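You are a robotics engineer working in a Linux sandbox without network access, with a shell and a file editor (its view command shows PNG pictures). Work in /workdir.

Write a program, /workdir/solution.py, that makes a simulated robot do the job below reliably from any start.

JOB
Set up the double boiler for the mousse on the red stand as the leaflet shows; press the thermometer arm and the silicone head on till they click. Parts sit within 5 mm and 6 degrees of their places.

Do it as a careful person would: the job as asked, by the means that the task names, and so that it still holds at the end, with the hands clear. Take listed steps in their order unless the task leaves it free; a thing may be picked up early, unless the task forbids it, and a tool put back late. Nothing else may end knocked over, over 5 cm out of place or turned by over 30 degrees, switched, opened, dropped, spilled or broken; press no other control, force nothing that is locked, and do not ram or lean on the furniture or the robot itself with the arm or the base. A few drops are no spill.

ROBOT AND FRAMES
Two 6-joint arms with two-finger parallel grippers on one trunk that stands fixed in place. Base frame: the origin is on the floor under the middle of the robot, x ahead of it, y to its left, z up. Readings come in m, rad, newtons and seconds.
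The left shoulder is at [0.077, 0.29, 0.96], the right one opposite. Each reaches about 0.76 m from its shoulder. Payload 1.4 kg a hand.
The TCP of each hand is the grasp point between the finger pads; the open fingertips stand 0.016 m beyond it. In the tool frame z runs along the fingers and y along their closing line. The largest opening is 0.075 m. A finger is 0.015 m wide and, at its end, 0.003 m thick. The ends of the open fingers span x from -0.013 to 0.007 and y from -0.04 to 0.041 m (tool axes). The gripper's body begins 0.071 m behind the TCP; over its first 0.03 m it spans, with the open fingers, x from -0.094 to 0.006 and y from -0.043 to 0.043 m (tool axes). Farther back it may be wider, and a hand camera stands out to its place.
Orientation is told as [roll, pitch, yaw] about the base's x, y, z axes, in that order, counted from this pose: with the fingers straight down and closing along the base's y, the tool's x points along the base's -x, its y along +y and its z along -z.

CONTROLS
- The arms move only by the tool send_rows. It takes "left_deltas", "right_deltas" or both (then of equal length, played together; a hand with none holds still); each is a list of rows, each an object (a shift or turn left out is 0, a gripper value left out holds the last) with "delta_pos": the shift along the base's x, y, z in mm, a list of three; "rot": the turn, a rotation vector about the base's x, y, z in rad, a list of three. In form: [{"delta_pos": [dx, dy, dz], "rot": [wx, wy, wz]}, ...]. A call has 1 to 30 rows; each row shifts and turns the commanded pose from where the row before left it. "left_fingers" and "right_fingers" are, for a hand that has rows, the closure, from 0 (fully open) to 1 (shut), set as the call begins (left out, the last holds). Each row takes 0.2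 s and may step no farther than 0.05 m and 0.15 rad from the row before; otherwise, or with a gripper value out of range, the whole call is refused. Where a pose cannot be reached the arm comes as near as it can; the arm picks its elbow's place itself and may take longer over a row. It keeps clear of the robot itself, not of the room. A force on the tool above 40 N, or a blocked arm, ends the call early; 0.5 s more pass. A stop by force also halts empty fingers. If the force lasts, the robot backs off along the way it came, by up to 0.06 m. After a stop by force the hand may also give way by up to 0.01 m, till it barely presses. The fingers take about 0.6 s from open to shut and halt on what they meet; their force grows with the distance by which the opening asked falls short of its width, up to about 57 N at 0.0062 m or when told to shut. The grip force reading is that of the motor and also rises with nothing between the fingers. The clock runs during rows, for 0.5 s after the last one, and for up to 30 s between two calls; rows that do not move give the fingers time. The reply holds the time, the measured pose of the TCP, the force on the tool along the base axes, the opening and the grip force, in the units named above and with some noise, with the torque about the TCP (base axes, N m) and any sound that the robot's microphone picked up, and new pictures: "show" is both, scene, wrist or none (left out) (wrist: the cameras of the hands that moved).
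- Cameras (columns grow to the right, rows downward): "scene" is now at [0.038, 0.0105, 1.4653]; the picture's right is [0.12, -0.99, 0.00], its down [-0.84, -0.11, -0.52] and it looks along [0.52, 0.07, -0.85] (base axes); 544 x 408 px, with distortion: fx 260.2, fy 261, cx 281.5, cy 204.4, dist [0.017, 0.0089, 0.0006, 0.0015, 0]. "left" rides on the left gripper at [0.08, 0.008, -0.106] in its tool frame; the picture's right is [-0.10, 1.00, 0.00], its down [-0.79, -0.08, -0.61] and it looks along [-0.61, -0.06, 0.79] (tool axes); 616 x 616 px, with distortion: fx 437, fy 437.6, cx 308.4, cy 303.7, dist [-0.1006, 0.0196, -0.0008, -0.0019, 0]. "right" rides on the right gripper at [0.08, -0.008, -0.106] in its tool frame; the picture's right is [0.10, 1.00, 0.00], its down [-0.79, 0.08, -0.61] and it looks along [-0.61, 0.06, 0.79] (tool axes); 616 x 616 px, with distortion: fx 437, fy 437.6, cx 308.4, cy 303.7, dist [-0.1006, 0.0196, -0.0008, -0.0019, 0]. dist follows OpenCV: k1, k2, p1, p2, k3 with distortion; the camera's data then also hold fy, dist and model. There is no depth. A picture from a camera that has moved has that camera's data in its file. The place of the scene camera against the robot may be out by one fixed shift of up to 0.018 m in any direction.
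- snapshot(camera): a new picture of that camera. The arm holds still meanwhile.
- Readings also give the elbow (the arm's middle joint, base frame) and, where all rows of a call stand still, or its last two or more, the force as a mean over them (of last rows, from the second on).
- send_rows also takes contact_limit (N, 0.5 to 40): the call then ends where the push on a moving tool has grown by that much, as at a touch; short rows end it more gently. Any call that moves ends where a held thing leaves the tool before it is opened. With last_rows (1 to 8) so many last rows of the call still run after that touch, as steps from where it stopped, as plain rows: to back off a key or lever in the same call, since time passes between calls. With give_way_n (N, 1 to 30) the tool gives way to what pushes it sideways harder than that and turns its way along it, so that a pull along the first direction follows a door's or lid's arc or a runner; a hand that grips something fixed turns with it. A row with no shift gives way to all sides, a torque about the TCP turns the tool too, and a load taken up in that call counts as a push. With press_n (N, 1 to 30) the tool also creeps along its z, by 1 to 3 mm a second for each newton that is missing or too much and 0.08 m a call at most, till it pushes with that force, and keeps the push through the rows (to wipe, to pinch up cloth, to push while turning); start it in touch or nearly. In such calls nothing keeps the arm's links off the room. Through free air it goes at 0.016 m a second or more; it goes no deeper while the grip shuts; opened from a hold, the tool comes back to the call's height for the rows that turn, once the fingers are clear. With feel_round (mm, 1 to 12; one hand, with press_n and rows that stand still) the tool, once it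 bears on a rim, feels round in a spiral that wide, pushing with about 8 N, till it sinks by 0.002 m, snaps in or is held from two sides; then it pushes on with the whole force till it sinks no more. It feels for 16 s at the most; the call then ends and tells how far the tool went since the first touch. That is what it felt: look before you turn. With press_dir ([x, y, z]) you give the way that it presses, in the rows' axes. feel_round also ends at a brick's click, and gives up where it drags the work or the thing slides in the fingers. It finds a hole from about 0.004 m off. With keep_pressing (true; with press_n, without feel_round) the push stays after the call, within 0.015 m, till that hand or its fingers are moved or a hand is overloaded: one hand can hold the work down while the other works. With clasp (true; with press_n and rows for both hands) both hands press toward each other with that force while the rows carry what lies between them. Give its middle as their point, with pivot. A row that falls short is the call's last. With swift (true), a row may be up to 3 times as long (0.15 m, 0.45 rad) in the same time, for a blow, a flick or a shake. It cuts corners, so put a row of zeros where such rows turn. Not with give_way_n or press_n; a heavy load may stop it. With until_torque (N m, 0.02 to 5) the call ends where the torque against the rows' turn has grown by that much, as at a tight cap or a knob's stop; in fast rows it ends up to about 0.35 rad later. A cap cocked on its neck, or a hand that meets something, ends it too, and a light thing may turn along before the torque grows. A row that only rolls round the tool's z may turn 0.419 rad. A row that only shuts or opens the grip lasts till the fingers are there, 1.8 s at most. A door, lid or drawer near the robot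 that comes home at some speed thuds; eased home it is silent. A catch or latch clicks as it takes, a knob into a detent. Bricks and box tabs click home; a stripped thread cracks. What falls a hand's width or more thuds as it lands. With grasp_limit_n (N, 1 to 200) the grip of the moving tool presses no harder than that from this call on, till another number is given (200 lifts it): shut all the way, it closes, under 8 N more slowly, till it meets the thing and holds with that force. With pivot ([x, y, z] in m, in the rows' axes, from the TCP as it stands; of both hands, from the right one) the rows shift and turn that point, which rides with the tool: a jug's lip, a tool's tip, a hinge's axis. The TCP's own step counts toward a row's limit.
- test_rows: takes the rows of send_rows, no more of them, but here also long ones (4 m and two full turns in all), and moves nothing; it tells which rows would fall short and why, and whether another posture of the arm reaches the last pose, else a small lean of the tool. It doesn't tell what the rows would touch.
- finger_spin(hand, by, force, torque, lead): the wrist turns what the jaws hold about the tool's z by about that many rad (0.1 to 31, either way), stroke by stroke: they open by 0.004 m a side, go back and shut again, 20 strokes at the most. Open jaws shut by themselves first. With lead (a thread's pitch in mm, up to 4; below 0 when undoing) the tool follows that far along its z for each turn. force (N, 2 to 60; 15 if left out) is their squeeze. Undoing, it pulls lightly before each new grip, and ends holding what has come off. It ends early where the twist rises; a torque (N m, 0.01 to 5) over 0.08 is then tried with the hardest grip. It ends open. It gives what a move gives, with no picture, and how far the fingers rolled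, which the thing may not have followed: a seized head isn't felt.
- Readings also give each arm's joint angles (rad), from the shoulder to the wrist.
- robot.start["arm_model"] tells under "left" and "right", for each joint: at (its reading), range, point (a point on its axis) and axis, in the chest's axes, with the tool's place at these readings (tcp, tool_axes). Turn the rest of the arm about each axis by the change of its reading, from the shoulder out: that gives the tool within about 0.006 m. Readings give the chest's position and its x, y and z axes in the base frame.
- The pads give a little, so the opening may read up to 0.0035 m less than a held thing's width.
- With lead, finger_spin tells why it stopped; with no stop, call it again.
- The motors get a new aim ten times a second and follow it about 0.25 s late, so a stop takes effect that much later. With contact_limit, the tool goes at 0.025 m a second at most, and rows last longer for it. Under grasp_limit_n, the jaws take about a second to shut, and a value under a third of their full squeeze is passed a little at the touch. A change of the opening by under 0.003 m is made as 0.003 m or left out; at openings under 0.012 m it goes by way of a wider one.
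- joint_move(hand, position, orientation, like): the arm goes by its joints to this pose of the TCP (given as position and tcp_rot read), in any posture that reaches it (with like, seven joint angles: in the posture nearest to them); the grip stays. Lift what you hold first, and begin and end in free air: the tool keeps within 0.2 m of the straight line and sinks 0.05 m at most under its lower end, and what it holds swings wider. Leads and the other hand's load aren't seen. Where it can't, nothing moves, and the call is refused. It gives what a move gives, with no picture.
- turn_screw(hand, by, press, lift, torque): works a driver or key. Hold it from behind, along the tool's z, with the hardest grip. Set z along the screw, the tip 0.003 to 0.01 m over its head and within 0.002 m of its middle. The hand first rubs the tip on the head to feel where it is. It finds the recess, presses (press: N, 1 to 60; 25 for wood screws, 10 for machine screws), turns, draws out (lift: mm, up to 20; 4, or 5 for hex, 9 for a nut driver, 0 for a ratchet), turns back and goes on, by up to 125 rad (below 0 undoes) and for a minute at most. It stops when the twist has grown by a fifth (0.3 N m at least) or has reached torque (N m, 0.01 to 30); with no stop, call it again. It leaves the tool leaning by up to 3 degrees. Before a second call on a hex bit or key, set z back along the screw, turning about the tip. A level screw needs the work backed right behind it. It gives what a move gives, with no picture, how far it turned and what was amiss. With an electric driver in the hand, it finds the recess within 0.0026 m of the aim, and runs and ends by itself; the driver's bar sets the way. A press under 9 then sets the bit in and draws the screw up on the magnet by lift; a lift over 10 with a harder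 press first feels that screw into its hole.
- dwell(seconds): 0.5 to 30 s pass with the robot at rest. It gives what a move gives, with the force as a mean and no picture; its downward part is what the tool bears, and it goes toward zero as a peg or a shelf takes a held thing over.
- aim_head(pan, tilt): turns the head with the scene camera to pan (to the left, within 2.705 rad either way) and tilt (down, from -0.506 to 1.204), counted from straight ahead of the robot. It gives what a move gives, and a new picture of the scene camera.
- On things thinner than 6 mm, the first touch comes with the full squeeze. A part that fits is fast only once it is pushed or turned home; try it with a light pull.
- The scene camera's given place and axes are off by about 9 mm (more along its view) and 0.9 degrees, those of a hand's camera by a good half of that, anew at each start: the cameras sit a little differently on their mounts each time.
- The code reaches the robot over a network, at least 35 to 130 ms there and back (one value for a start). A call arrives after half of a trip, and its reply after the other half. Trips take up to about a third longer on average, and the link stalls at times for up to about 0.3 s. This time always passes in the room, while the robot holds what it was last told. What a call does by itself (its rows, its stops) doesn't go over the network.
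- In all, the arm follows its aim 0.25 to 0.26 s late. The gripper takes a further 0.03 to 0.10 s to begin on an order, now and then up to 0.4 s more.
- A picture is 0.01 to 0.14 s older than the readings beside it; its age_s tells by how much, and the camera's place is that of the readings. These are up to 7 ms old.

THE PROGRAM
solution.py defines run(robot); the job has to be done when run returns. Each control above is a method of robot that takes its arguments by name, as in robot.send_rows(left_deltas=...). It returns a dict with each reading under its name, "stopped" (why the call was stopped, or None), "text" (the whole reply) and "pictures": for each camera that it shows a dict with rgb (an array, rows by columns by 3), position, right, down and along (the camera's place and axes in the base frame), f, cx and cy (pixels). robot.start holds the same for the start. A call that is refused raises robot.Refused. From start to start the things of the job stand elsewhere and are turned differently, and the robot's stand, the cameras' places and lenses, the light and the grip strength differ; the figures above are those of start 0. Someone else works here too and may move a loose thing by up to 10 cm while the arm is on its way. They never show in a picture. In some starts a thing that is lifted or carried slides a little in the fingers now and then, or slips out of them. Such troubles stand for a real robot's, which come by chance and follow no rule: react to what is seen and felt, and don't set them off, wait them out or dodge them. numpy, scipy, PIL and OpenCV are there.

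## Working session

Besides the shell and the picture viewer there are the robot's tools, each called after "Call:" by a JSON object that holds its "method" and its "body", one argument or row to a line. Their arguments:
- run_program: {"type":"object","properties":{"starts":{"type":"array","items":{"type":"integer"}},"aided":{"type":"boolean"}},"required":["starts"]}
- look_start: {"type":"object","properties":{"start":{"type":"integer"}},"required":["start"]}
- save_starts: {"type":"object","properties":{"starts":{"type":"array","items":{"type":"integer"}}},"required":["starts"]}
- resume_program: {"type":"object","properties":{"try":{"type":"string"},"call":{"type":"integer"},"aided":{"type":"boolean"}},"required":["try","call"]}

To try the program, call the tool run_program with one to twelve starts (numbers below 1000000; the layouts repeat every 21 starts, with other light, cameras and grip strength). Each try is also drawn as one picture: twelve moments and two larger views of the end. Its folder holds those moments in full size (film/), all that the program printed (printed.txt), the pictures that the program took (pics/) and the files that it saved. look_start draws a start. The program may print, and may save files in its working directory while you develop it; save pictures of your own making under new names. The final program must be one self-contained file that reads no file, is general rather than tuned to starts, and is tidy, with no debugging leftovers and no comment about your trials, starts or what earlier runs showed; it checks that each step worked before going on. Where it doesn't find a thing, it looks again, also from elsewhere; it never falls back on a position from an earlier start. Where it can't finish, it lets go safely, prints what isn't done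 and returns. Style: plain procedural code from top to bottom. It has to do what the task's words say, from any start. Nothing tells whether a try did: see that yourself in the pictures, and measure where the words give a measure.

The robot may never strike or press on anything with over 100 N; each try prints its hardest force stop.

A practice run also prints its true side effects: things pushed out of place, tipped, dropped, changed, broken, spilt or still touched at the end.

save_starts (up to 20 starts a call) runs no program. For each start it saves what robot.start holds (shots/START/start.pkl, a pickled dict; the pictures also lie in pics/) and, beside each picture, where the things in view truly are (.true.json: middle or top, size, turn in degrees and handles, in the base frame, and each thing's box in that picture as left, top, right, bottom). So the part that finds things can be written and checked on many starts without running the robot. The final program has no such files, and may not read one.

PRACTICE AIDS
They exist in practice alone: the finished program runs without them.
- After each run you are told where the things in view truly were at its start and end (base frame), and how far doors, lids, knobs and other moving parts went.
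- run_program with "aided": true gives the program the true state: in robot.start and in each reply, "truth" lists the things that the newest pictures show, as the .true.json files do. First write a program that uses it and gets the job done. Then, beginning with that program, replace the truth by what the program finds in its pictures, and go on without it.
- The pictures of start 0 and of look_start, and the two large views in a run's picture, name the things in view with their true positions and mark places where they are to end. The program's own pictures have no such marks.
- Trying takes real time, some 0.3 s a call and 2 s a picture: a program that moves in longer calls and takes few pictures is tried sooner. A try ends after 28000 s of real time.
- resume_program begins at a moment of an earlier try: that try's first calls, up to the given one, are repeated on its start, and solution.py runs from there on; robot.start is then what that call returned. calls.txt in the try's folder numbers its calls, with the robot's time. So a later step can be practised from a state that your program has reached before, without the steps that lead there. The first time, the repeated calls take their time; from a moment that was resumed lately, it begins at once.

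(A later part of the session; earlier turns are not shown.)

```bash
cd /workdir && cat src/50* src/60*
```

```text
# ---------------------------------------------------------------- keeping clear

@lru_cache(maxsize=None)
def tool_balls(hand, width):
    """Balls (x, y, z, radius) that cover the gripper and its camera, in the tool's frame."""
    balls = [(92, 9 * SIDE[hand], -121, 23), (55, 0, -121, 9), (20, 0, -121, 9)]
    balls += [(-44, 0, z, 34) for z in (-115, -140, -166, -190)]
    balls += [(x, y, -85, 18) for x in (-81, -56, -32, -7) for y in (-35, -12, 12, 35)]
    for z in (14.3, 9, 2, -5, -13, -22, -32, -44, -58):
        front, back, inner, outer = [np.interp(z, FINGER[:, 0], column) for column in FINGER.T[1:]]
        for share in np.linspace(0, 1, int((front - back) / 12) + 3):
            r = max(1.7, (outer - inner) / 2 * (1 - 0.5 * share))
            x = front - r + share * (back - front + 2 * r)
            balls += [(x, side * (500 * width + inner + r), z, r) for side in (1, -1)]
    return np.array(balls) / 1000


def load_balls(thing, in_tool):
    return np.c_[apply(in_tool, thing.kind.points), np.zeros(len(thing.kind.points))]


def moving_balls(w, hand):
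    arm = w.arms[hand]
    balls = tool_balls(hand, arm.width)
    return np.vstack([balls, load_balls(arm.held, arm.held.pose)]) if arm.held else balls


def arm_balls(hand, q, on_tool):
    """Balls that cover the arm's links, followed by those on the tool, in the room."""
    (_, shoulder, elbow, wrist, centre, _), axes, T = joint_frames(hand, q)
    crook = elbow + rz(-SIDE[hand] * q[0]) @ ry(q[1] + q[2]) @ [-0.06, 0, 0.03]
    middles = np.vstack([np.linspace(shoulder, elbow, 6)[3:], np.linspace(crook, wrist, 6),
                         centre + 0.062 * SIDE[hand] * axes[4], apply(T, on_tool[:, :3])])
    return np.c_[middles, np.r_[[0.05] * 3, [0.042] * 7, on_tool[:, 3]]]


def gather(solids):
    frames = np.array([T for T, _ in solids])
    return frames[:, :3, :3], frames[:, None, :3, 3], np.array([sizes for _, sizes in solids]).T[:, :, None]


def distances(room, points):
    """For each solid, how far each point is from it; below zero inside."""
    axes, middles, (half_x, half_y, half_z, corner, wall, padding) = room
    local = np.abs((points - middles) @ axes)
    x, y, z = local[..., 0] - half_x + corner, local[..., 1] - half_y + corner, local[..., 2] - half_z
    flat = np.sqrt(np.maximum(x, 0) ** 2 + np.maximum(y, 0) ** 2) + np.minimum(np.maximum(x, y), 0) - corner
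    flat = np.maximum(flat, -flat - wall)
    d = np.sqrt(np.maximum(flat, 0) ** 2 + np.maximum(z, 0) ** 2) + np.minimum(np.maximum(flat, z), 0)
    return d - padding


def solids_of(w, things):
    return [(pose @ T, sizes) for thing in things for pose in [pose_of(w, thing)] for T, sizes in thing.kind.solids]


def ball_solids(balls, padding):
    return [(frame(ball[:3]), np.array([0, 0, 0, 0, 10, ball[3] + padding])) for ball in balls]


def table_solid(rise=0.0):
    return box(2000, 3000, 0, 1000 * (TABLE + rise), 1100)


def surroundings(w, hand, skip=(), sink=0.0):
    """All that a hand has to keep clear of. Flat supports count as lower by `sink`: fingertips work close to them.

    The hands stay over the stretch that the things take up, since the room to the left of it is not surveyed.
    """
    solids = solids_of(w, [thing for thing in known(w) if thing.hand != hand and thing.name not in skip])
    solids.append(table_solid(0 if w.surveyed else 0.15))
    solids = [(shifted(T, -sink * UP) if min(sizes[:2]) > 0.028 and sizes[4] > 1 else T, sizes) for T, sizes in solids]
    limit = 1000 * w.left_limit
    solids += [box(520, 840, 0, 900, -100), drum(60, 0, 1600), drum(55, 0, 1010, 60, 300), drum(55, 0, 1010, 60, -300),
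               box(3000, 200, 0, 2000, 0, limit + 100), box(500, 200, 900, 1080, 0, limit + 50)]
    other = OTHER[hand]
    for q in [true_joints(w, other)] + w.arms[other].bound:
        solids += ball_solids(arm_balls(other, q, tool_balls(other, OPEN)[:7]), 0.015)
        T, sizes = box(125, 140, -110, 28, -44)
        solids.append((forward(other, q) @ T, sizes))
    return gather(solids)


def gaps(room, hand, q, on_tool):
    balls = arm_balls(hand, q, on_tool)
    return (distances(room, balls[:, :3]) - balls[:, 3]).min(1)


def clearance(room, hand, q, on_tool):
    return gaps(room, hand, q, on_tool).min()


def joint_range(w, hand):
    """The joints' ranges in true angles."""
    error = w.x[w.arms[hand].at + ZERO] + [0, 0.02, 0.02, 0, 0, 0]
    return LOWEST + np.where(np.arange(6) == 2, np.maximum(error, 0), error), HIGHEST + error


def strain(w, hand, q):
    """A cost that grows toward the ends of the joints' ranges and is endless beyond them."""
    lowest, highest = joint_range(w, hand)
    spare = np.minimum(q - lowest, highest - q)
    cost = np.exp(-np.maximum(spare, 0) / [0.1, 0.1, 0.25, 0.08, 0.2, 0.08]) @ [2, 2, 4, 2, 2, 2]
    return np.where(spare.min(-1) > 0, cost, np.inf)


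def within_range(w, hand, T):
    """Joint angles that bring the TCP to a frame's place; where the ranges forbid its turn, the tool leans."""
    lowest, highest = joint_range(w, hand)
    exact = joints_for(hand, T)
    q = np.clip(exact, lowest, highest)
    weights = np.array([1, 1, 1, 0.03, 0.03, 0.03])
    for _ in range(0 if np.array_equal(q, exact) else 8):
        now = forward(hand, q)
        error = np.r_[T[:3, 3] - now[:3, 3], untwist(T @ inverse(now))[3:]] * weights
        J = jacobian(hand, q) * weights[:, None] * ((q > lowest) & (q < highest))
        q = np.clip(q + np.linalg.solve(J.T @ J + 1e-3 * np.eye(6), J.T @ error), lowest, highest)
    return q


def over(w, hand, T, way, height, balls):
    """A posture that has the tool off a frame by a height, or by less if that is out of reach or too close."""
    room = surroundings(w, hand)
    while True:
        q = within_range(w, hand, shifted(T, height * way))
        height -= 0.01
        if height < HOVER or w.arms[hand].held or clearance(room, hand, q, balls) > 0.012:
            return q


def route(w, hand, goal):
    """Joint angles, one set a row, that lead to the goal round all that is known; slow where the way is narrow."""
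    arm = w.arms[hand]
    room, balls, start = surroundings(w, hand), moving_balls(w, hand), true_joints(w, hand)
    ends = np.array([forward(hand, q)[:3, 3] for q in (start, goal)])
    end_gaps = np.array([gaps(room, hand, q, balls) for q in (start, goal)]) - 0.003
    level = arm.held.pose[:3, 2] if arm.held and arm.held.kind.vessel else None
    tilt = 0 if level is None else 0.15 + max(np.arccos(min(forward(hand, q)[2, :3] @ level, 1)) for q in (start, goal))

    def gap_at(q, margin):
        T, gap = forward(hand, q), gaps(room, hand, q, balls)
        need = (end_gaps + 8 * margin * np.linalg.norm(T[:3, 3] - ends, axis=1, keepdims=True)).min(0)
        clear = (gap >= np.minimum(need, margin)).all()
        return gap.min() if clear and (level is None or T[2, :3] @ level > np.cos(tilt)) else None

    def leg(a, b, margin):
        rows, share = [], 0.0
        while share < 1:
            q = a + share * (b - a)
            gap = gap_at(q, margin)
            if gap is None:
                return None
            ahead = arm_balls(hand, q + 0.001 * (b - a), balls) - arm_balls(hand, q, balls)
            speed = 1000 * np.linalg.norm(ahead, axis=1).max()
            spin = np.linalg.norm(jacobian(hand, q)[3:] @ (b - a))
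            share += 1 / max(speed / np.clip(0.6 * gap, 0.012, 0.045), spin / 0.13, np.abs(b - a).max() / 0.16, 1)
            rows.append(a + min(share, 1) * (b - a))
        return rows

    for margin, count in [(0.03, 0), (0.03, 40), (0.022, 80), (0.012, 120)]:
        nodes = [start, goal]
        for i in range(count):
            T = forward(hand, start + [0, 1, w.rng.random()][i % 3] * (goal - start))
            if level is not None:
                T = turned(T, turn_onto(T[:3, :3] @ level, UP), T[:3, 3])
            aside = w.rng.normal([-0.02, 0], 0.06) * min(i // 6 / 5, 1.5)
            q = within_range(w, hand, shifted(T, [*aside, w.rng.uniform(0.02, 0.2)]))
            if gap_at(q, margin) is not None:
                nodes.append(q)
        nodes = np.array(nodes)
        lengths = np.linalg.norm((nodes[:, None] - nodes) * [1, 1, 1, 0.6, 0.5, 0.4], axis=2) + 0.05
        legs = {}
        while len(legs) < 250:
            before = dijkstra(lengths, indices=0, return_predecessors=True)[1]
            if before[1] < 0:
                break
            pairs = [(before[1], 1)]
            while pairs[0][0]:
                pairs.insert(0, (before[pairs[0][0]], pairs[0][0]))
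            for a, b in pairs:
                if (a, b) not in legs:
                    legs[a, b] = leg(nodes[a], nodes[b], margin)
                if legs[a, b] is None:
                    lengths[a, b] = lengths[b, a] = 0
                    break
            else:
                return sum([legs[pair] for pair in pairs], [])
    raise Setback(f"no free way for the {hand} hand")


# ---------------------------------------------------------------- choosing a grip

HOVER = 0.035


def alike(thing):
    """The turns about its z that leave a thing looking the same."""
    return np.array([frame(R=rz(2 * np.pi * i / thing.kind.turns)) for i in range(thing.kind.turns)])


def raised(frames, by):
    frames = frames.copy()
    frames[..., 2, 3] += by
    return frames


def work_rooms(w, thing, later=False):
    """What each hand has to keep clear of when it handles a thing: now, or when the steps before it are done."""
    view = SimpleNamespace(**vars(w))
    view.things = {name: SimpleNamespace(**vars(other)) for name, other in w.things.items()}
    view.arms = {hand: SimpleNamespace(**{**vars(arm), "q": parked(hand)}) for hand, arm in w.arms.items()}
    for name in list(w.steps)[:list(w.steps).index(thing.name) if later else 0]:
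        view.things[name].pose = goal_of(view, view.things[name])
    return {hand: surroundings(view, hand, [thing.name], sink=0.008) for hand in SIDE}, goal_of(view, thing)


def parked(hand):
    return joints_for(hand, frame([0.36, 0.31 * SIDE[hand], 1.06], ry(np.pi - 0.6)))


def holds(w, rooms, thing, pose, rise, choices, least=0.002):
    """For each choice of hand and grip, the best way to have the thing so at a pose: its cost and the tool's frame."""
    poses = pose @ alike(thing)
    found = {}
    for hand, i in choices:
        grip = thing.kind.grips[i]
        tools = poses @ grip.tool
        q = joints_for(hand, tools)
        costs = np.maximum(strain(w, hand, q), strain(w, hand, joints_for(hand, raised(tools, rise))))
        costs += 0.1 * q[:, 5] ** 2 + 0.3 * (q[:, 4] - np.pi / 2) ** 2 + 6 * tools[:, 2, 1] ** 2
        best = 1e3
        for k in np.argsort(costs):
            if costs[k] >= best:
                break
            gap = clearance(rooms[hand], hand, q[k], tool_balls(hand, grip.width + 0.008))
            cost = costs[k] + 10 * np.exp(-max(gap, 0) / 0.004)
            if gap > least and cost < best:
                best = cost
                found[hand, i] = SimpleNamespace(cost=cost + grip.cost / 2, pose=poses[k], gap=gap)
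    return found


def cheapest(first, second):
    """The choice of hand and grip that serves best at both ends, and its cost."""
    costs = {choice: first[choice].cost + second[choice].cost for choice in first if choice in second}
    choice = min(costs, key=costs.get, default=None)
    return choice, costs.get(choice, np.inf)


def lying(kind, rest, yaw, x, y, floor=TABLE):
    """The frame of a thing that lies on a level floor with its middle over x, y."""
    R = rz(yaw) @ ry(np.radians(rest))
    middle = R @ kind.middle
    return frame([x - middle[0], y - middle[1], floor - (kind.edges[:, :3] @ R[2]).min()], R)


def free_poses(w, thing, rest, count):
    """Poses in which a thing could be laid down on bare table, between things that stand on it."""
    others = gather(solids_of(w, [other for other in known(w) if other is not thing]))
    poses = []
    for _ in range(30 * count):
        pose = lying(thing.kind, rest, w.rng.uniform(-np.pi, np.pi), w.rng.uniform(0.25, 0.65), w.rng.uniform(-0.4, 0.45))
        points = apply(pose, thing.kind.points)
        inside = (points[:, :2] @ w.table[:, :2].T + w.table[:, 2]).max() < 0
        if inside and distances(others, points * [1, 1, 0] + TABLE * UP).min() > 0.01:
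            poses.append(pose)
            if len(poses) == count:
                break
    return poses


def all_choices(thing):
    return [(hand, i) for hand in SIDE for i in range(len(thing.kind.grips))]


def least_cost(ways):
    return min([way.cost for way in ways.values()], default=100)


def ways_to_pick(w, thing, later=False):
    rooms, choices = work_rooms(w, thing, later)[0], all_choices(thing)
    return holds(w, rooms, thing, thing.pose, 0.015, choices) or holds(w, rooms, thing, thing.pose, 0, choices, -0.003)


def ways_to_put(w, thing, later=False):
    (rooms, goal), choices = work_rooms(w, thing, later), all_choices(thing)
    return (holds(w, rooms, thing, goal, thing.kind.lead + 0.01, choices)
            or holds(w, rooms, thing, goal, thing.kind.lead, choices, -0.001))


def choose_move(w, thing, early=False):
    """Hand, grip and the thing's frames at both ends: to its place if one grip serves, else to a stop on the way.

    An early move always ends at a stop. A thing that lies upside down is first turned on its side.
    """
    (rooms, _), (later, goal) = work_rooms(w, thing), work_rooms(w, thing, early)
    picks, puts = ways_to_pick(w, thing), ways_to_put(w, thing, early)
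    if not picks or not puts:
        raise Setback(f"no grip reaches the {thing.name}" + (" in its place" if picks else ""))
    choice, best = cheapest(picks, {} if early else puts)
    end, final, detour = puts.get(choice), True, 3
    if best > detour + 3 + least_cost(picks) + least_cost(puts):
        ranked = [sorted(ways, key=lambda c: ways[c].cost) for ways in (picks, puts)]
        for rest in thing.kind.rests[:2]:
            for pose in free_poses(w, thing, rest, 300 if best > 50 or rest == thing.kind.rests[0] else 0):
                tried = [ways[:3] + [ways[i] for i in w.rng.integers(len(ways), size=6)] for ways in ranked]
                stops = holds(w, rooms, thing, pose, 0.015, tried[0])
                first, cost = cheapest(picks, stops)
                if cost + detour < best:
                    onward = cheapest(holds(w, later, thing, pose, 0.03, tried[1], 0.006), puts)[1]
                    cost += detour + min(onward, 40 if rest == thing.kind.rests[0] else 60)
                    if cost < best:
                        choice, best, end, final = first, cost, stops[first], False
    if choice is None:
        raise Setback(f"no way to bring the {thing.name} to its place")
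    return SimpleNamespace(hand=choice[0], grip=thing.kind.grips[choice[1]], final=final, cost=best, stop=end.pose,
                           pick_turn=inverse(thing.pose) @ picks[choice].pose, put_turn=inverse(goal) @ end.pose)


def order_chunks(w):
    """Fills the chunks' places in the order that leaves the fingers the most room."""
    names = [name for name in w.steps if name.startswith("chunk")]

    def cost(places):
        w.steps.update(zip(names, places))
        return sum(least_cost(ways_to_put(w, w.things[name], True)) ** 2 for name in names)

    w.steps.update(zip(names, min(permutations([w.steps[name] for name in names]), key=cost)))


# ---------------------------------------------------------------- moving the soft arms

def load_lead(w, hand, q, push, carried):
    """How far the motors' aim must lie off a posture to carry the held thing and to push down by `push` newtons."""
    arm, T = w.arms[hand], forward(hand, q)
    if not arm.held:
        return -push * jacobian(hand, q, apply(T, 0.015 * UP))[2] / STIFFNESS
    middle, foot = apply(T @ arm.held.pose, [arm.held.kind.middle, np.zeros(3)])
    weight = 9.81 * arm.held.kind.mass * carried
    return (weight * jacobian(hand, q, middle)[2] - push * jacobian(hand, q, foot)[2]) / STIFFNESS


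def drive(w, hand, path, push=0.0, carried=1.0, **options):
    """Takes an arm through true joint angles, each joint led by what its friction asks. False if it was stopped."""
    arm = w.arms[hand]
    last, way, slack, aims = true_joints(w, hand), np.zeros(6), arm.slack, [arm.aim]
    free_run = np.maximum(0.003 - w.x[arm.at + BACKLASH], 0.001)
    for q, force in zip(path, np.broadcast_to(push, len(path))):
        way = np.clip(way + (q - last) / 0.0022, -1, 1)
        slack = np.clip(slack + (q - last) / free_run, -1, 1)
        lead = load_lead(w, hand, q, force, carried)
        lead += arm.bias + (np.clip(lead, -arm.friction, arm.friction) if force > 5 else arm.friction * way)
        aim = np.clip(q - joint_error(w, hand, q, slack) + lead, LOWEST - [0, 0, 0.12, 0.045, 0.05, 0.05], HIGHEST + 0.04)
        step = untwist(inverse(forward(hand, aims[-1])) @ forward(hand, aim))
        pieces = int(max(np.linalg.norm(step[:3]) / 0.047, np.linalg.norm(step[3:]) / 0.143)) + 1
        aims += list(np.linspace(aims[-1], aim, pieces + 1)[1:])
        last = q
    frames = [forward(hand, aim) for aim in aims]
    rows = [{"delta_pos": (1000 * (b - a)[:3, 3]).tolist(), "rot": untwist(b @ inverse(a))[3:].tolist()}
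            for a, b in zip(frames, frames[1:])]
    for i in range(0, len(rows), 30):
        reply = take_readings(w, w.robot.send_rows(**{hand + "_deltas": rows[i:i + 30]}, **options))
        if reply["stopped"] or "out of reach" in reply["text"]:
            arm.aim = arm.q
            return False
    arm.aim, arm.way = aims[-1], way
    return True


def drive_freely(w, hand, path, **options):
    """A move through free air; where it ends tells how the joints' friction is hereabouts."""
    arm = w.arms[hand]
    if not drive(w, hand, path + path[-1:], **options):
        return False
    short = np.clip(path[-1] - true_joints(w, hand), -0.03, 0.03)
    arm.bias = np.clip(arm.bias + 0.35 * short, -0.08, 0.08)
    arm.friction = np.clip(arm.friction + 0.2 * short * arm.way, 0.6 * FRICTION, 2 * FRICTION)
    return True


def line(w, hand, T, step=0.008):
    """Joint angles along the straight way to a tool frame."""
    now = tool_pose(w, hand)
    change = untwist(inverse(now) @ T)
    count = int(max(np.linalg.norm(change[:3]) / step, np.linalg.norm(change[3:]) / (8 * step))) + 1
    return [within_range(w, hand, now @ twist(change * (i + 1) / count)) for i in range(count)]


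def miss(w, hand, T, point):
    """How far a point of the tool is from where the frame T would have it."""
    return apply(tool_pose(w, hand), point) - apply(T, point)


def settle(w, hand, T, point, play, height=0.002, tries=8):
    """Nudges the tool toward a frame until a point on it is within `play` of its place sideways."""
    goal = within_range(w, hand, T)
    for i in range(tries):
        off = miss(w, hand, T, point)
        turn = np.linalg.norm(untwist(inverse(forward(hand, goal)) @ tool_pose(w, hand))[3:])
        if max(np.linalg.norm(off[:2]) / play, abs(off[2]) / height, turn / (0.01 + 5 * play)) < 1 + i / tries:
            return True
        if not drive_freely(w, hand, line(w, hand, T)):
            return False
    return np.linalg.norm(miss(w, hand, T, point)) < 3 * play + 0.001


def closure(hand, width):
    return {hand + "_fingers": float(np.clip(1 - width / OPEN, 0, 1))}


def check_hold(w, hand):
    arm = w.arms[hand]
    if arm.held and arm.width < min(arm.grip.width - 0.002, 0.6 * arm.hold_width):
        thing, arm.held = arm.held, None
        set_pose(w, thing, pose_of(w, thing), 0)
        thing.missed = True
        raise Setback(f"the {thing.name} slipped out of the fingers")


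def travel(w, hand, goal, **options):
    """Takes an arm to a posture round all obstacles; the other arm makes room first if it has to."""
    other = OTHER[hand]
    far_off = np.abs(true_joints(w, other) - parked(other)).max() > 0.2
    for _ in range(3):
        try:
            path = route(w, hand, goal)
        except Setback:
            if not far_off or w.arms[other].held:
                raise
            far_off = False
            drive_freely(w, other, route(w, other, parked(other)))
            continue
        arrived = drive_freely(w, hand, path, **options)
        check_hold(w, hand)
        if arrived:
            return
    raise Setback(f"the {hand} arm was stopped on its way")


def park(w, hand):
    if np.abs(true_joints(w, hand) - parked(hand)).max() > 0.2:
        travel(w, hand, parked(hand))


def viewpoints(w, hand, point, distance, slant, liking=None, but=()):
    """The best posture from which a hand's camera has a free view of a point, and its cost.

    distance and slant (from straight above) are ranges; liking adds a cost by direction and posture.
    """
    count = 2500
    around, slant = w.rng.uniform(-np.pi, np.pi, count), w.rng.uniform(*slant, count)
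    turns = Rotation.from_euler("ZYZ", np.c_[around, np.pi - slant, w.rng.uniform(-np.pi, np.pi, count)]).as_matrix()
    rays, cameras = turns[:, :, 2], np.tile(np.eye(4), (count, 1, 1))
    cameras[:, :3, :3] = turns @ rx(-0.3)
    cameras[:, :3, 3] = point - rays * w.rng.uniform(*distance, (count, 1))
    q = joints_for(hand, cameras @ inverse(camera_mount(w, hand)))
    costs = strain(w, hand, q) + 0.4 * np.linalg.norm(q - true_joints(w, hand), axis=1)
    costs += liking(rays, q) if liking else 0
    room, other = surroundings(w, hand), OTHER[hand]
    sight = gather(solids_of(w, [thing for thing in known(w) if not thing.kind.glass and thing.name not in but])
                   + ball_solids(arm_balls(other, true_joints(w, other), tool_balls(other, w.arms[other].width)), 0))
    for k in np.argsort(costs)[:400]:
        if np.isfinite(costs[k]) and clearance(room, hand, q[k], tool_balls(hand, OPEN)) > 0.035:
            way = np.linspace(point - 0.03 * rays[k], cameras[k, :3, 3], 40)
            if not w.surveyed or distances(sight, way).min() > 0.004:
                return q[k], costs[k]
    return None, np.inf


def look(w, hands, point, distance, slant, **options):
    """Takes the best placed of the hands to where it sees a point, and gives its picture (None if there is none)."""
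    views = {hand: viewpoints(w, hand, point, distance, slant, **options) for hand in hands}
    hand = min(views, key=lambda h: views[h][1])
    if views[hand][0] is None:
        return None
    travel(w, hand, views[hand][0], **closure(hand, OPEN))
    return photograph(w, hand)[0]
```

```bash
cd /workdir && cat src/70* src/80* src/90*
```

```text
# ---------------------------------------------------------------- finding the things

def middle_of(w, thing):
    return apply(pose_of(w, thing), thing.kind.middle)


def leeway_of(w, thing):
    """How far a thing may have slid in the fingers, or been nudged where it lies."""
    if thing.hand:
        return doubt(thing.pose, FINGERTIP, np.eye(3), [0.004, 0.0007, 0.004, 0.05, 0.1, 0.04])
    return doubt(thing.pose, middle_of(w, thing), np.eye(3), [0.008, 0.008, 0.002, 0.03, 0.03, 0.1])


def watch(w, pics, thing, *beside):
    """Follows a thing in pictures, with the boards and the things beside it as landmarks. None if out of sight."""
    answers = []
    for pic in pics:
        for name in dict.fromkeys(["stand", "rest", "platter"] + [other.name for other in beside]):
            if w.things[name].pose is not None and name != thing.name:
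                observe(w, pic, w.things[name], least=0.1 if name == "stand" else 0.3)
        answers.append(observe(w, pic, thing, leeway_of(w, thing), least=0.2))
    return True if True in answers else False if False in answers else None


def tones_at(pic, points):
    return cv2.remap(pic.image, project(pic, points).astype("f4"), None, cv2.INTER_LINEAR)


def note_grey(w, pic):
    """Notes how a camera shows the bare table round the stand; colours are told against that."""
    points = apply(w.things["stand"].pose, np.mgrid[-0.2:0.2:0.015, -0.23:0.4:0.015, 0:1].reshape(3, -1).T)
    points = points[distances(gather(solids_of(w, known(w))), points).min(0) > 0.015]
    points = apply(inverse(camera_pose(w, pic)), points)
    w.greys[pic.camera] += list(tones_at(pic, points[None])[0, in_sight(pic, points, blockers(w, pic))])


def suits(w, pic, shape, points):
    """How well the colours at points (rows by columns, camera axes) suit a shape."""
    grey = np.median(w.greys[pic.camera] or pic.image[::8, ::8].reshape(-1, 3), axis=0)
    spread = [0.45, 0.07, 0.07] + np.abs(shape.colour) * [0, 0.3, 0.35]
    return 1 / (1 + (((tones_at(pic, points) - grey - shape.colour) / spread) ** 2).sum(-1) ** 2)


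def unclaimed(w, pic, thing, points):
    """Which points (camera axes) show in a part of the picture that no other known thing takes up."""
    camera = camera_pose(w, pic)
    on_table = points * ((TABLE - camera[2, 3]) / (points @ camera[2, :3]))[:, None]
    return in_sight(pic, on_table, blockers(w, pic, thing))


def likely_poses(w, pic, thing, rest):
    """Slides a thing's outline over the whole table at every turn; gives scores and frames of the best spots."""
    shape, camera, cell, tile, rim = thing.kind, camera_pose(w, pic), 0.002, 60, 300
    eye, to_camera = camera[:3, 3], inverse(camera)
    level = apply(lying(shape, rest, 0, 0, 0, TABLE + shape.floor), shape.points)[:, 2].mean()
    grid = np.moveaxis(np.mgrid[:360, :660, :1][..., 0], 0, -1) * cell + [0.18, -0.64, level]
    points = apply(to_camera, grid)
    free = unclaimed(w, pic, thing, points[1::3, 1::3].reshape(-1, 3)).reshape(120, 220).repeat(3, 0).repeat(3, 1)
    pixels, slack = project(pic, points).astype("f4"), 1 + 0.002 * pic.focal[0] / np.linalg.norm(points, axis=2)
    near = np.stack([1 / (1 + (cv2.remap(far, pixels, None, cv2.INTER_LINEAR) / slack) ** 2) for far in pic.far])
    colour = suits(w, pic, shape, points) * free
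    maps = np.concatenate([np.where(free, near - 0.6 * near.mean(0) - 0.15, 0), colour[None]])
    maps = np.pad(maps.astype("f4"), [(0, 0), (rim, rim), (rim, rim)])
    span = shape.yaws / (shape.turns if rest % 180 == 0 else 1)
    found = []
    for i, j in np.ndindex(grid.shape[0] // tile, grid.shape[1] // tile):
        part = np.s_[i * tile:(i + 1) * tile, j * tile:(j + 1) * tile]
        if (colour[part] > 0.4).sum() < 20:
            continue
        middle, best = grid[part].mean((0, 1)), (-1, None)
        for yaw in np.linspace(-span, span, int(2 * span * min(shape.radius, 0.15) / 0.007) + 1, endpoint=False):
            T = lying(shape, rest, yaw, *middle[:2], TABLE + shape.floor)
            edges = showing(shape, apply(inverse(T), eye))
            edges = edges[np.searchsorted(np.cumsum(edges[:, 13]) / edges[:, 13].sum(), (np.arange(60) + 0.5) / 60)]
            normals = imaged(pic, edges, to_camera @ T)[1]
            ways = np.round(np.arctan2(normals[:, 1], normals[:, 0]) / np.pi * WAYS) % WAYS
            rays = apply(T, np.vstack([edges[:, :3], shape.core[:20]])) - eye
            cells = (eye + rays * (level - eye[2]) / rays[:, 2:] - middle)[:, :2] / cell
            cells = np.c_[np.r_[ways, [WAYS] * 20], np.clip(cells.round(), -rim, rim) + rim + [i * tile, j * tile]]
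            score = sum(maps[k, a:a + tile, b:b + tile] for k, a, b in cells.astype(int).tolist()) / 60
            if score.max() > best[0]:
                best = score.max(), shifted(T, grid[part].reshape(-1, 3)[score.argmax()] - middle)
        found.append(best)
    return sorted(found, key=lambda pair: -pair[0])[:3]


def come_to_rest(w, thing, T, eye):
    """Moves a frame along the line of sight until the thing lies on the table or on a board."""
    boards = gather([table_solid()] + solids_of(w, [other for other in known(w) if other.kind.flat and thing.kind.grips]))
    ray = unit(eye - apply(T, thing.kind.middle))
    points = apply(T, np.vstack([thing.kind.points, thing.kind.core]))
    for rise in np.arange(0, 0.023, 0.001) - thing.kind.floor:
        if distances(boards, points + rise * ray / ray[2]).min() > -0.0005:
            return shifted(T, rise * ray / ray[2])
    return T


def merit_of(w, pic, thing, found):
    """How surely a fit shows the thing: by its outline, above all where that matches least, and by its colour."""
    core = apply(found.T, thing.kind.core)
    free = unclaimed(w, pic, thing, core)
    colour = suits(w, pic, thing.kind, core[None])[0] @ free / max(free.sum(), 0.6 * len(core))
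    return 0.6 * found.match + 0.4 * found.weakest - 0.6 * max(0.6 - colour, 0) - 0.15 * (1 - found.share)


def spot(w, pic, thing, least, guesses=()):
    """Searches a picture for a thing; if it is found with more than the least merit, its place is noted.

    In doubt, a thing lies in its usual way, and a utensil points as it was last known to.
    """
    shape, eye = thing.kind, camera_pose(w, pic)[:3, 3]
    scored = [(score - 0.03 * i, i, T) for i, rest in enumerate(shape.rests) for score, T in likely_poses(w, pic, thing, rest)]
    scored.sort(key=lambda entry: -entry[0])
    poses = [(0, T) for T in guesses] + [(i, come_to_rest(w, thing, T, eye)) for score, i, T in scored[:6] if score > 0.3]
    poses += [(i, turned(T, rz(np.pi), apply(T, shape.middle))) for i, T in poses[:3] if shape.floor]
    tilt = 0.004 / shape.radius if shape.grips and not shape.vessel else 0.005
    before, best = (thing.pose, w.P.copy()), None
    for i, T in poses:
        middle = apply(T, shape.middle)
        spread = (doubt(T, middle, np.eye(3), [0.003, 0.003, 0.0007, tilt, tilt, 0.005 / shape.radius])
                  + doubt(T, middle, turn_onto(UP, unit(eye - middle)), [0, 0, 0.004 * (tilt > 0.01), 0, 0, 0]))
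        set_pose(w, thing, T, spread)
        found = sighting(w, pic, thing, least=0.4 if shape.radius > 0.095 else 0.6)
        if found and found.surprise < 25:
            merit = merit_of(w, pic, thing, found) - 0.03 * (i > 0) - 0.07 * (shape.floor * T[:3, 2] @ thing.heading < 0)
            if merit > least:
                least, best = merit, (T, spread, found)
    thing.pose, w.P = before
    if best:
        T, spread, found = best
        set_pose(w, thing, T, spread)
        correct(w, found.A, found.covariance, found.change, found.information)
        thing.merits = [] if pic.camera == "scene" else [least]
    return bool(best)


def sure(thing):
    return len(thing.merits) > 1 and sum(sorted(thing.merits)[-2:]) > 1.5


def take_stock(w, pic, wanted):
    """Checks what is known against a picture, and searches it for the wanted things that aren't sure yet."""
    for thing in known(w):
        large = thing.kind.radius > 0.15
        if thing.name == "leaflet":
            loosen(w, thing, leeway_of(w, thing) / 25)
        observe(w, pic, thing, None if sure(thing) else leeway_of(w, thing), least=0.15 if large else 0.5)
        found = thing in wanted and sighting(w, pic, thing, tries=0, least=0.4 if large else 0.65)
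        if found:
            thing.merits.append(merit_of(w, pic, thing, found))
            if not sure(thing) and np.mean(thing.merits) < 0.5:
                thing.pose, thing.merits = None, []
    for thing in wanted:
        if not sure(thing) and max(thing.merits, default=0) < 0.87:
            guesses = [goal_of(w, thing)] if thing.handled else []
            if thing.name == "thermometer" and w.things["rest"].pose is not None:
                guesses.append(w.things["rest"].pose @ frame(HOLDER))
            spot(w, pic, thing, max(np.mean(thing.merits or [0]) + 0.04, 0.58), guesses)


def look_down(w, point, distance, but=None):
    """A hand's picture of a point from about straight above, or at least from well aside the direction `but`."""
    def liking(rays, q):
        return 6 * rays[:, 2] + 0.5 * q[:, 5] ** 2 + (0 if but is None else 25 * np.maximum(rays @ but - 0.8, 0))

    return look(w, SIDE, point, distance, (0, 0.9), liking=liking)


def confirm(w, wanted):
    """Looks closely at each thing that isn't sure yet; what isn't there is forgotten again."""
    for thing in wanted:
        ray = None
        for _ in range(3):
            if thing.pose is not None and not sure(thing):
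                point = middle_of(w, thing)
                pic = look_down(w, point, np.array([0.27, 0.33]) + thing.kind.radius, ray)
                if pic:
                    ray = unit(point - camera_pose(w, pic)[:3, 3])
                    take_stock(w, pic, wanted)


def overview(w, wanted):
    """Takes the arms out of the scene camera's way, and searches its picture for things."""
    for hand in SIDE:
        park(w, hand)
    pic = photograph(w, "scene")[0]
    for thing in wanted:
        if thing.pose is None and spot(w, pic, thing, 0.5) and thing.name == "stand":
            note_grey(w, pic)


def sweep(w, wanted, thorough=False):
    """Goes over the table with the hands' cameras until the wanted things are found."""
    for side in (1, -1):
        for x, y in [(-0.15, 0.11), (-0.15, 0.34), (0.12, 0.34), (0.1, 0.13)]:
            if thorough or any(thing.pose is None for thing in wanted):
                point = apply(w.things["stand"].pose, [x, side * y, 0]) + w.rng.normal(0, [0.015, 0.015, 0])
                pic = look_down(w, point, (0.36, 0.42))
                if pic:
                    take_stock(w, pic, wanted)


def find(w, wanted, near=None):
    """Searches for things: first where they were, then in the scene camera's picture, then all over the table."""
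    w.surveyed = False
    try:
        if near is not None:
            pic = look_down(w, near, (0.33, 0.4))
            if pic:
                take_stock(w, pic, wanted)
        for search in (overview, sweep, sweep, None):
            confirm(w, wanted)
            if search and any(thing.pose is None for thing in wanted):
                search(w, wanted)
    finally:
        w.surveyed = True


def calibrate(w, hand):
    """Learns an arm's errors by looking at the stand from four postures that differ as much as they can."""
    stand, postures = w.things["stand"], []

    def liking(rays, q):
        return -1.5 * np.min([np.linalg.norm(q - other, axis=1) for other in postures], axis=0, initial=2)

    for _ in range(7):
        pic = look(w, [hand], apply(stand.pose, 0.03 * UP), (0.3, 0.42), (0.2, 1 if postures else 0.6), liking=liking)
        if pic and not postures:
            observe_fingers(w, pic)
        if pic and observe(w, pic, stand, tries=4):
            note_grey(w, pic)
            postures.append(w.arms[hand].q)
        if len(postures) == 4:
            park(w, hand)
            return
    raise Setback(f"the {hand} hand's camera does not find the stand")


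def survey(w):
    """Finds the stand and the leaflet, calibrates both arms on the stand and finds all other things."""
    for hand in SIDE:
        observe_fingers(w, study(w.robot.start["pictures"][hand], hand))
    stand, leaflet, *others = w.things.values()
    for pan, tilt in [(0, 0.85), (0.3, 0.95), (-0.3, 0.95), (0, 1)]:
        overview(w, [stand, leaflet])
        if stand.pose is not None and leaflet.pose is not None:
            break
        w.robot.aim_head(pan=pan, tilt=tilt)
    else:
        raise Setback("the stand or the leaflet is not to be seen")
    for hand in SIDE:
        calibrate(w, hand)
    sweep(w, others, thorough=True)
    find(w, others)
    points = np.vstack([apply(thing.pose, thing.kind.points) for thing in known(w)])
    w.left_limit = max(w.left_limit, points[:, 1].max() + 0.02)
    w.table = ConvexHull(points[:, :2]).equations


# ---------------------------------------------------------------- picking and placing

def opening(w, hand, thing, T, grip):
    """The opening that shares the free room fairly between the thing and its neighbours."""
    room, q = surroundings(w, hand, [thing.name], sink=0.015), within_range(w, hand, T)
    widths = np.minimum(grip.width + np.array([0.006, 0.009, 0.012, 0.016, 0.02, 0.026]), OPEN)
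    return float(max(widths, key=lambda b: min((b - grip.width) / 2, 1.5 * clearance(room, hand, q, tool_balls(hand, b)))))


def way_out(w, hand, T, width):
    """The direction in which the open hand comes clear best from a grip."""
    room, balls = surroundings(w, hand, sink=0.008), tool_balls(hand, width)

    def crowding(way):
        postures = [within_range(w, hand, shifted(T, d * way)) for d in (0.01, 0.02, HOVER, 0.05)]
        return sum(np.exp(-clearance(room, hand, q, balls) / 0.006) for q in postures)

    return min([UP, unit(UP - T[:3, 2]), -T[:3, 2]], key=crowding)


def work_fingers(w, hand, width, force):
    rows = [{"delta_pos": [0, 0, 0]}] * 6
    take_readings(w, w.robot.send_rows(**{hand + "_deltas": rows}, **closure(hand, width), grasp_limit_n=force))


def release(w, hand, thing, grip):
    """Takes all push off the arm, opens the fingers and draws the hand clear."""
    arm = w.arms[hand]
    drive(w, hand, [true_joints(w, hand)] * 2, carried=0)
    if arm.held:
        pose, arm.held = pose_of(w, thing), None
        set_pose(w, thing, pose, doubt(pose, pose[:3, 3], np.eye(3), [0.002] * 3 + [0.03] * 3))
    T = tool_pose(w, hand)
    width = opening(w, hand, thing, T, grip)
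    work_fingers(w, hand, width, 200)
    drive_freely(w, hand, line(w, hand, shifted(T, 0.05 * way_out(w, hand, T, width)), 0.005))


def pick(w, thing, move):
    """Goes over a thing, looks at it twice on the way down, and grips it."""
    hand, grip = move.hand, move.grip
    arm = w.arms[hand]
    park(w, OTHER[hand])
    planned = T = thing.pose @ move.pick_turn @ grip.tool
    width = opening(w, hand, thing, T, grip)
    way = way_out(w, hand, T, width)
    for height, fingers in [(0.09, OPEN), (HOVER, max(width, 0.04))]:
        travel(w, hand, over(w, hand, T, way, height, tool_balls(hand, fingers)), **closure(hand, fingers))
        if watch(w, photograph(w, hand), thing) is False:
            thing.missed = True
            raise Setback(f"the {thing.name} is not where it was")
        T = thing.pose @ move.pick_turn @ grip.tool
        if np.linalg.norm(untwist(inverse(planned) @ T) * [1, 1, 1, 0.06, 0.06, 0.06]) > 0.015:
            raise Setback(f"the {thing.name} lies differently")
    settle(w, hand, shifted(T, HOVER * way), FINGERTIP, 0.0015)
    drive_freely(w, hand, line(w, hand, shifted(T, 0.003 * way), 0.005), **closure(hand, width))
    settle(w, hand, T, FINGERTIP, 0.001, 0.0008, tries=4)
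    if np.linalg.norm(miss(w, hand, T, FINGERTIP)) < 0.006:
        work_fingers(w, hand, 0, thing.kind.squeeze)
    if not max(grip.width - 0.007, 0.0003) < arm.width < grip.width + 0.005:
        release(w, hand, thing, grip)
        thing.missed = True
        raise Setback(f"the fingers did not get hold of the {thing.name}")
    off = untwist(inverse(tool_pose(w, hand)) @ T) * [1, 0, 1, 0, 1, 0]
    pose = twist(off) @ inverse(grip.tool)
    set_pose(w, thing, pose, doubt(pose, FINGERTIP, np.eye(3), [0.0015, 0.0007, 0.0015, 0.03, 0.03, 0.03]), hand)
    thing.handled = True
    arm.held, arm.grip, arm.hold_width, arm.origin = thing, grip, arm.width, T @ inverse(grip.tool)


def lift(w, thing):
    """Raises a thing straight up, out of whatever it stands in, and looks how it sits in the fingers."""
    hand, pose = thing.hand, pose_of(w, thing)
    stands_in = np.linalg.norm(place_error(w, thing)[:2]) < 0.02 or (thing.name == "thermometer" and pose[2, 2] > 0.9)
    rise = 0.015 + max(thing.kind.lead * stands_in, 0.02)
    drive_freely(w, hand, line(w, hand, shifted(tool_pose(w, hand), rise * UP), 0.006))
    check_hold(w, hand)
    watch(w, photograph(w, hand), thing)


def second_view(w, hand, point, directions, but):
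    """Takes a hand to where it sees a point from the side, if it can from another side than it did before."""
    def liking(rays, q):
        return sum(2.5 * (unit(rays[:, :2]) @ unit(d[:2])) ** 2 for d in directions[-2:]) - 1.5 * rays[:, 2]

    for distance, slant in [((0.19, 0.26), (0.6, 1.25)), ((0.22, 0.4), (0.3, 1.4))]:
        q = viewpoints(w, hand, point, distance, slant, liking, but)[0]
        if q is not None:
            travel(w, hand, q, **closure(hand, OPEN))
            directions.append(point - (tool_pose(w, hand) @ camera_mount(w, hand))[:3, 3])
            return


def line_up(w, thing, place, directions):
    """Brings a held thing just over its place, as seen from its own hand and from two sides by the other one."""
    hand, kind = thing.hand, thing.kind
    base, seen = w.things[w.steps[thing.name][0]], 0
    for i in range(6):
        if i < 2 or not seen:
            second_view(w, OTHER[hand], apply(place(), (kind.lead + 0.012) * UP), directions, [thing.name, "pot"])
        seen += bool(watch(w, photograph(w, "left", "right"), thing, base))
        check_hold(w, hand)
        T = raised(place(), kind.lead + (0.006 if seen else 0.02)) @ inverse(thing.pose)
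        off = miss(w, hand, T, thing.pose[:3, 3])
        if i and seen and np.linalg.norm(off[:2]) < kind.play * (1 + i / 4) and off[2] < 0.005:
            return
        settle(w, hand, T, thing.pose[:3, 3], kind.play)
    if not seen:
        raise Setback(f"the {thing.name} is not seen in the fingers")


def sink(w, thing, place, height, push):
    """Lowers a held thing to a height over a place, leaning on it if it stays above; gives the height reached."""
    hand = thing.hand
    path = line(w, hand, raised(place, height) @ inverse(thing.pose), 0.004)
    drive(w, hand, path)
    if height == 0 or (pose_of(w, thing) - place)[2, 3] > height + 0.003:
        drive(w, hand, path[-1:] * 3, push=np.linspace(push / 3, push, 3), carried=0.5)
    check_hold(w, hand)
    return (pose_of(w, thing) - place)[2, 3]


def press_home(w, hand, T):
    """Presses down and eases off again, a little harder each time, until a click is heard."""
    for force in (17, 21, 25, 29):
        if "snap" not in w.heard:
            stroke = force * np.array([0.3, 0.6, 0.8, 1, 1, 1, 1, 1, 0.7, 0.4, 0.1, 0])
            drive(w, hand, [within_range(w, hand, T)] * len(stroke), push=stroke, carried=0)
    return "snap" in w.heard


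def lay_down(w, thing, place):
    hand = thing.hand
    arm = w.arms[hand]
    lift(w, thing)
    travel(w, hand, over(w, hand, place @ inverse(thing.pose), UP, 0.025, moving_balls(w, hand)))
    watch(w, photograph(w, hand), thing)
    settle(w, hand, raised(place, 0.012) @ inverse(thing.pose), FINGERTIP, 0.002)
    sink(w, thing, place, 0, 1.5)
    release(w, hand, thing, arm.grip)


def put_in(w, thing, move):
    """Carries a held thing to its place, puts it in, presses it home if it has to click, and lets go."""
    def place():
        return goal_of(w, thing) @ move.put_turn

    hand, kind, directions = thing.hand, thing.kind, []
    arm = w.arms[hand]
    inside = kind.clicks and is_near(w, thing, 0.004, 0.7 * kind.lead, 0.15)
    if not inside:
        lift(w, thing)
        travel(w, hand, over(w, hand, place() @ inverse(thing.pose), UP, kind.lead + 0.025, moving_balls(w, hand)))
    arm.bound, w.heard = [within_range(w, hand, place() @ inverse(thing.pose))], ""
    for tries in range(4 * (not inside)):
        line_up(w, thing, place, directions)
        inside = sink(w, thing, place(), max(kind.lead - 0.011, 0), 3) < max(kind.lead - 0.005, 0.004)
        if inside:
            break
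        drive(w, hand, line(w, hand, shifted(tool_pose(w, hand), 0.012 * UP), 0.004))
    if not inside:
        raise Setback(f"the {thing.name} does not go in")
    if kind.lead > 0.01:
        sink(w, thing, place(), 0, kind.press)
    if kind.clicks:
        thing.clicked = press_home(w, hand, place() @ inverse(thing.pose))
    release(w, hand, thing, arm.grip)
    arm.bound = []
    thing.missed = not watch(w, photograph(w, "left", "right"), thing, w.things[w.steps[thing.name][0]])


# ---------------------------------------------------------------- the job

def is_done(w, thing):
    if thing.pose is None or thing.missed or thing.hand or w.things[w.steps[thing.name][0]].pose is None:
        return False
    return is_near(w, thing, 0.0037, 0.004, np.radians(4.8)) and thing.clicked == thing.kind.clicks


def free_hands(w):
    """After a setback: lays a held thing back where it came from, and takes the hands up out of the way."""
    for hand, arm in w.arms.items():
        arm.bound = []
        for _ in range(2):
            try:
                if arm.held:
                    lay_down(w, arm.held, arm.origin)
                T = tool_pose(w, hand)
                if T[2, 3] < TABLE + 0.15:
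                    travel(w, hand, over(w, hand, T, UP, TABLE + 0.19 - T[2, 3], moving_balls(w, hand)))
            except Setback as setback:
                print(setback)


def find_again(w, thing):
    near = None
    if thing.pose is not None:
        near, thing.heading = np.r_[middle_of(w, thing)[:2], TABLE + 0.02], thing.pose[:3, 2]
    thing.pose, thing.merits = None, []
    find(w, [thing], near)


def bring(w, thing, early=False):
    """Works on a part until it is seen to sit in its place or, if early, until it lies within easy reach."""
    for _ in range(9):
        try:
            if thing.pose is None or thing.missed:
                find_again(w, thing)
            if thing.pose is None or is_done(w, thing):
                break
            move = choose_move(w, thing, early)
            pick(w, thing, move)
            if move.final:
                put_in(w, thing, move)
            else:
                lay_down(w, thing, move.stop)
                if early:
                    break
        except Setback as setback:
            print(setback)
            free_hands(w)
            if any(arm.held for arm in w.arms.values()):
                break
    return is_done(w, thing)


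def assemble(w):
    """Goes through the leaflet's steps. Parts that earlier ones would shut in are fetched forward first."""
    parts = [w.things[name] for name in w.steps]
    if all(thing.pose is not None for thing in parts):
        order_chunks(w)
        for thing in parts:
            if least_cost(ways_to_pick(w, thing, True)) > max(least_cost(ways_to_pick(w, thing)) + 3, 7):
                bring(w, thing, early=True)
    for thing in parts:
        if not bring(w, thing):
            raise Setback(f"the {thing.name} could not be put in its place")


def run(robot):
    w = new_world(robot)
    try:
        survey(w)
        assemble(w)
    except Setback as setback:
        print(setback)
    for hand in SIDE:
        try:
            park(w, hand)
        except Setback as setback:
            print(setback)
    left = [name for name in w.steps if not is_done(w, w.things[name])]
    print("Not done: " + ", ".join(left) if left else "The double boiler is set up.")
```

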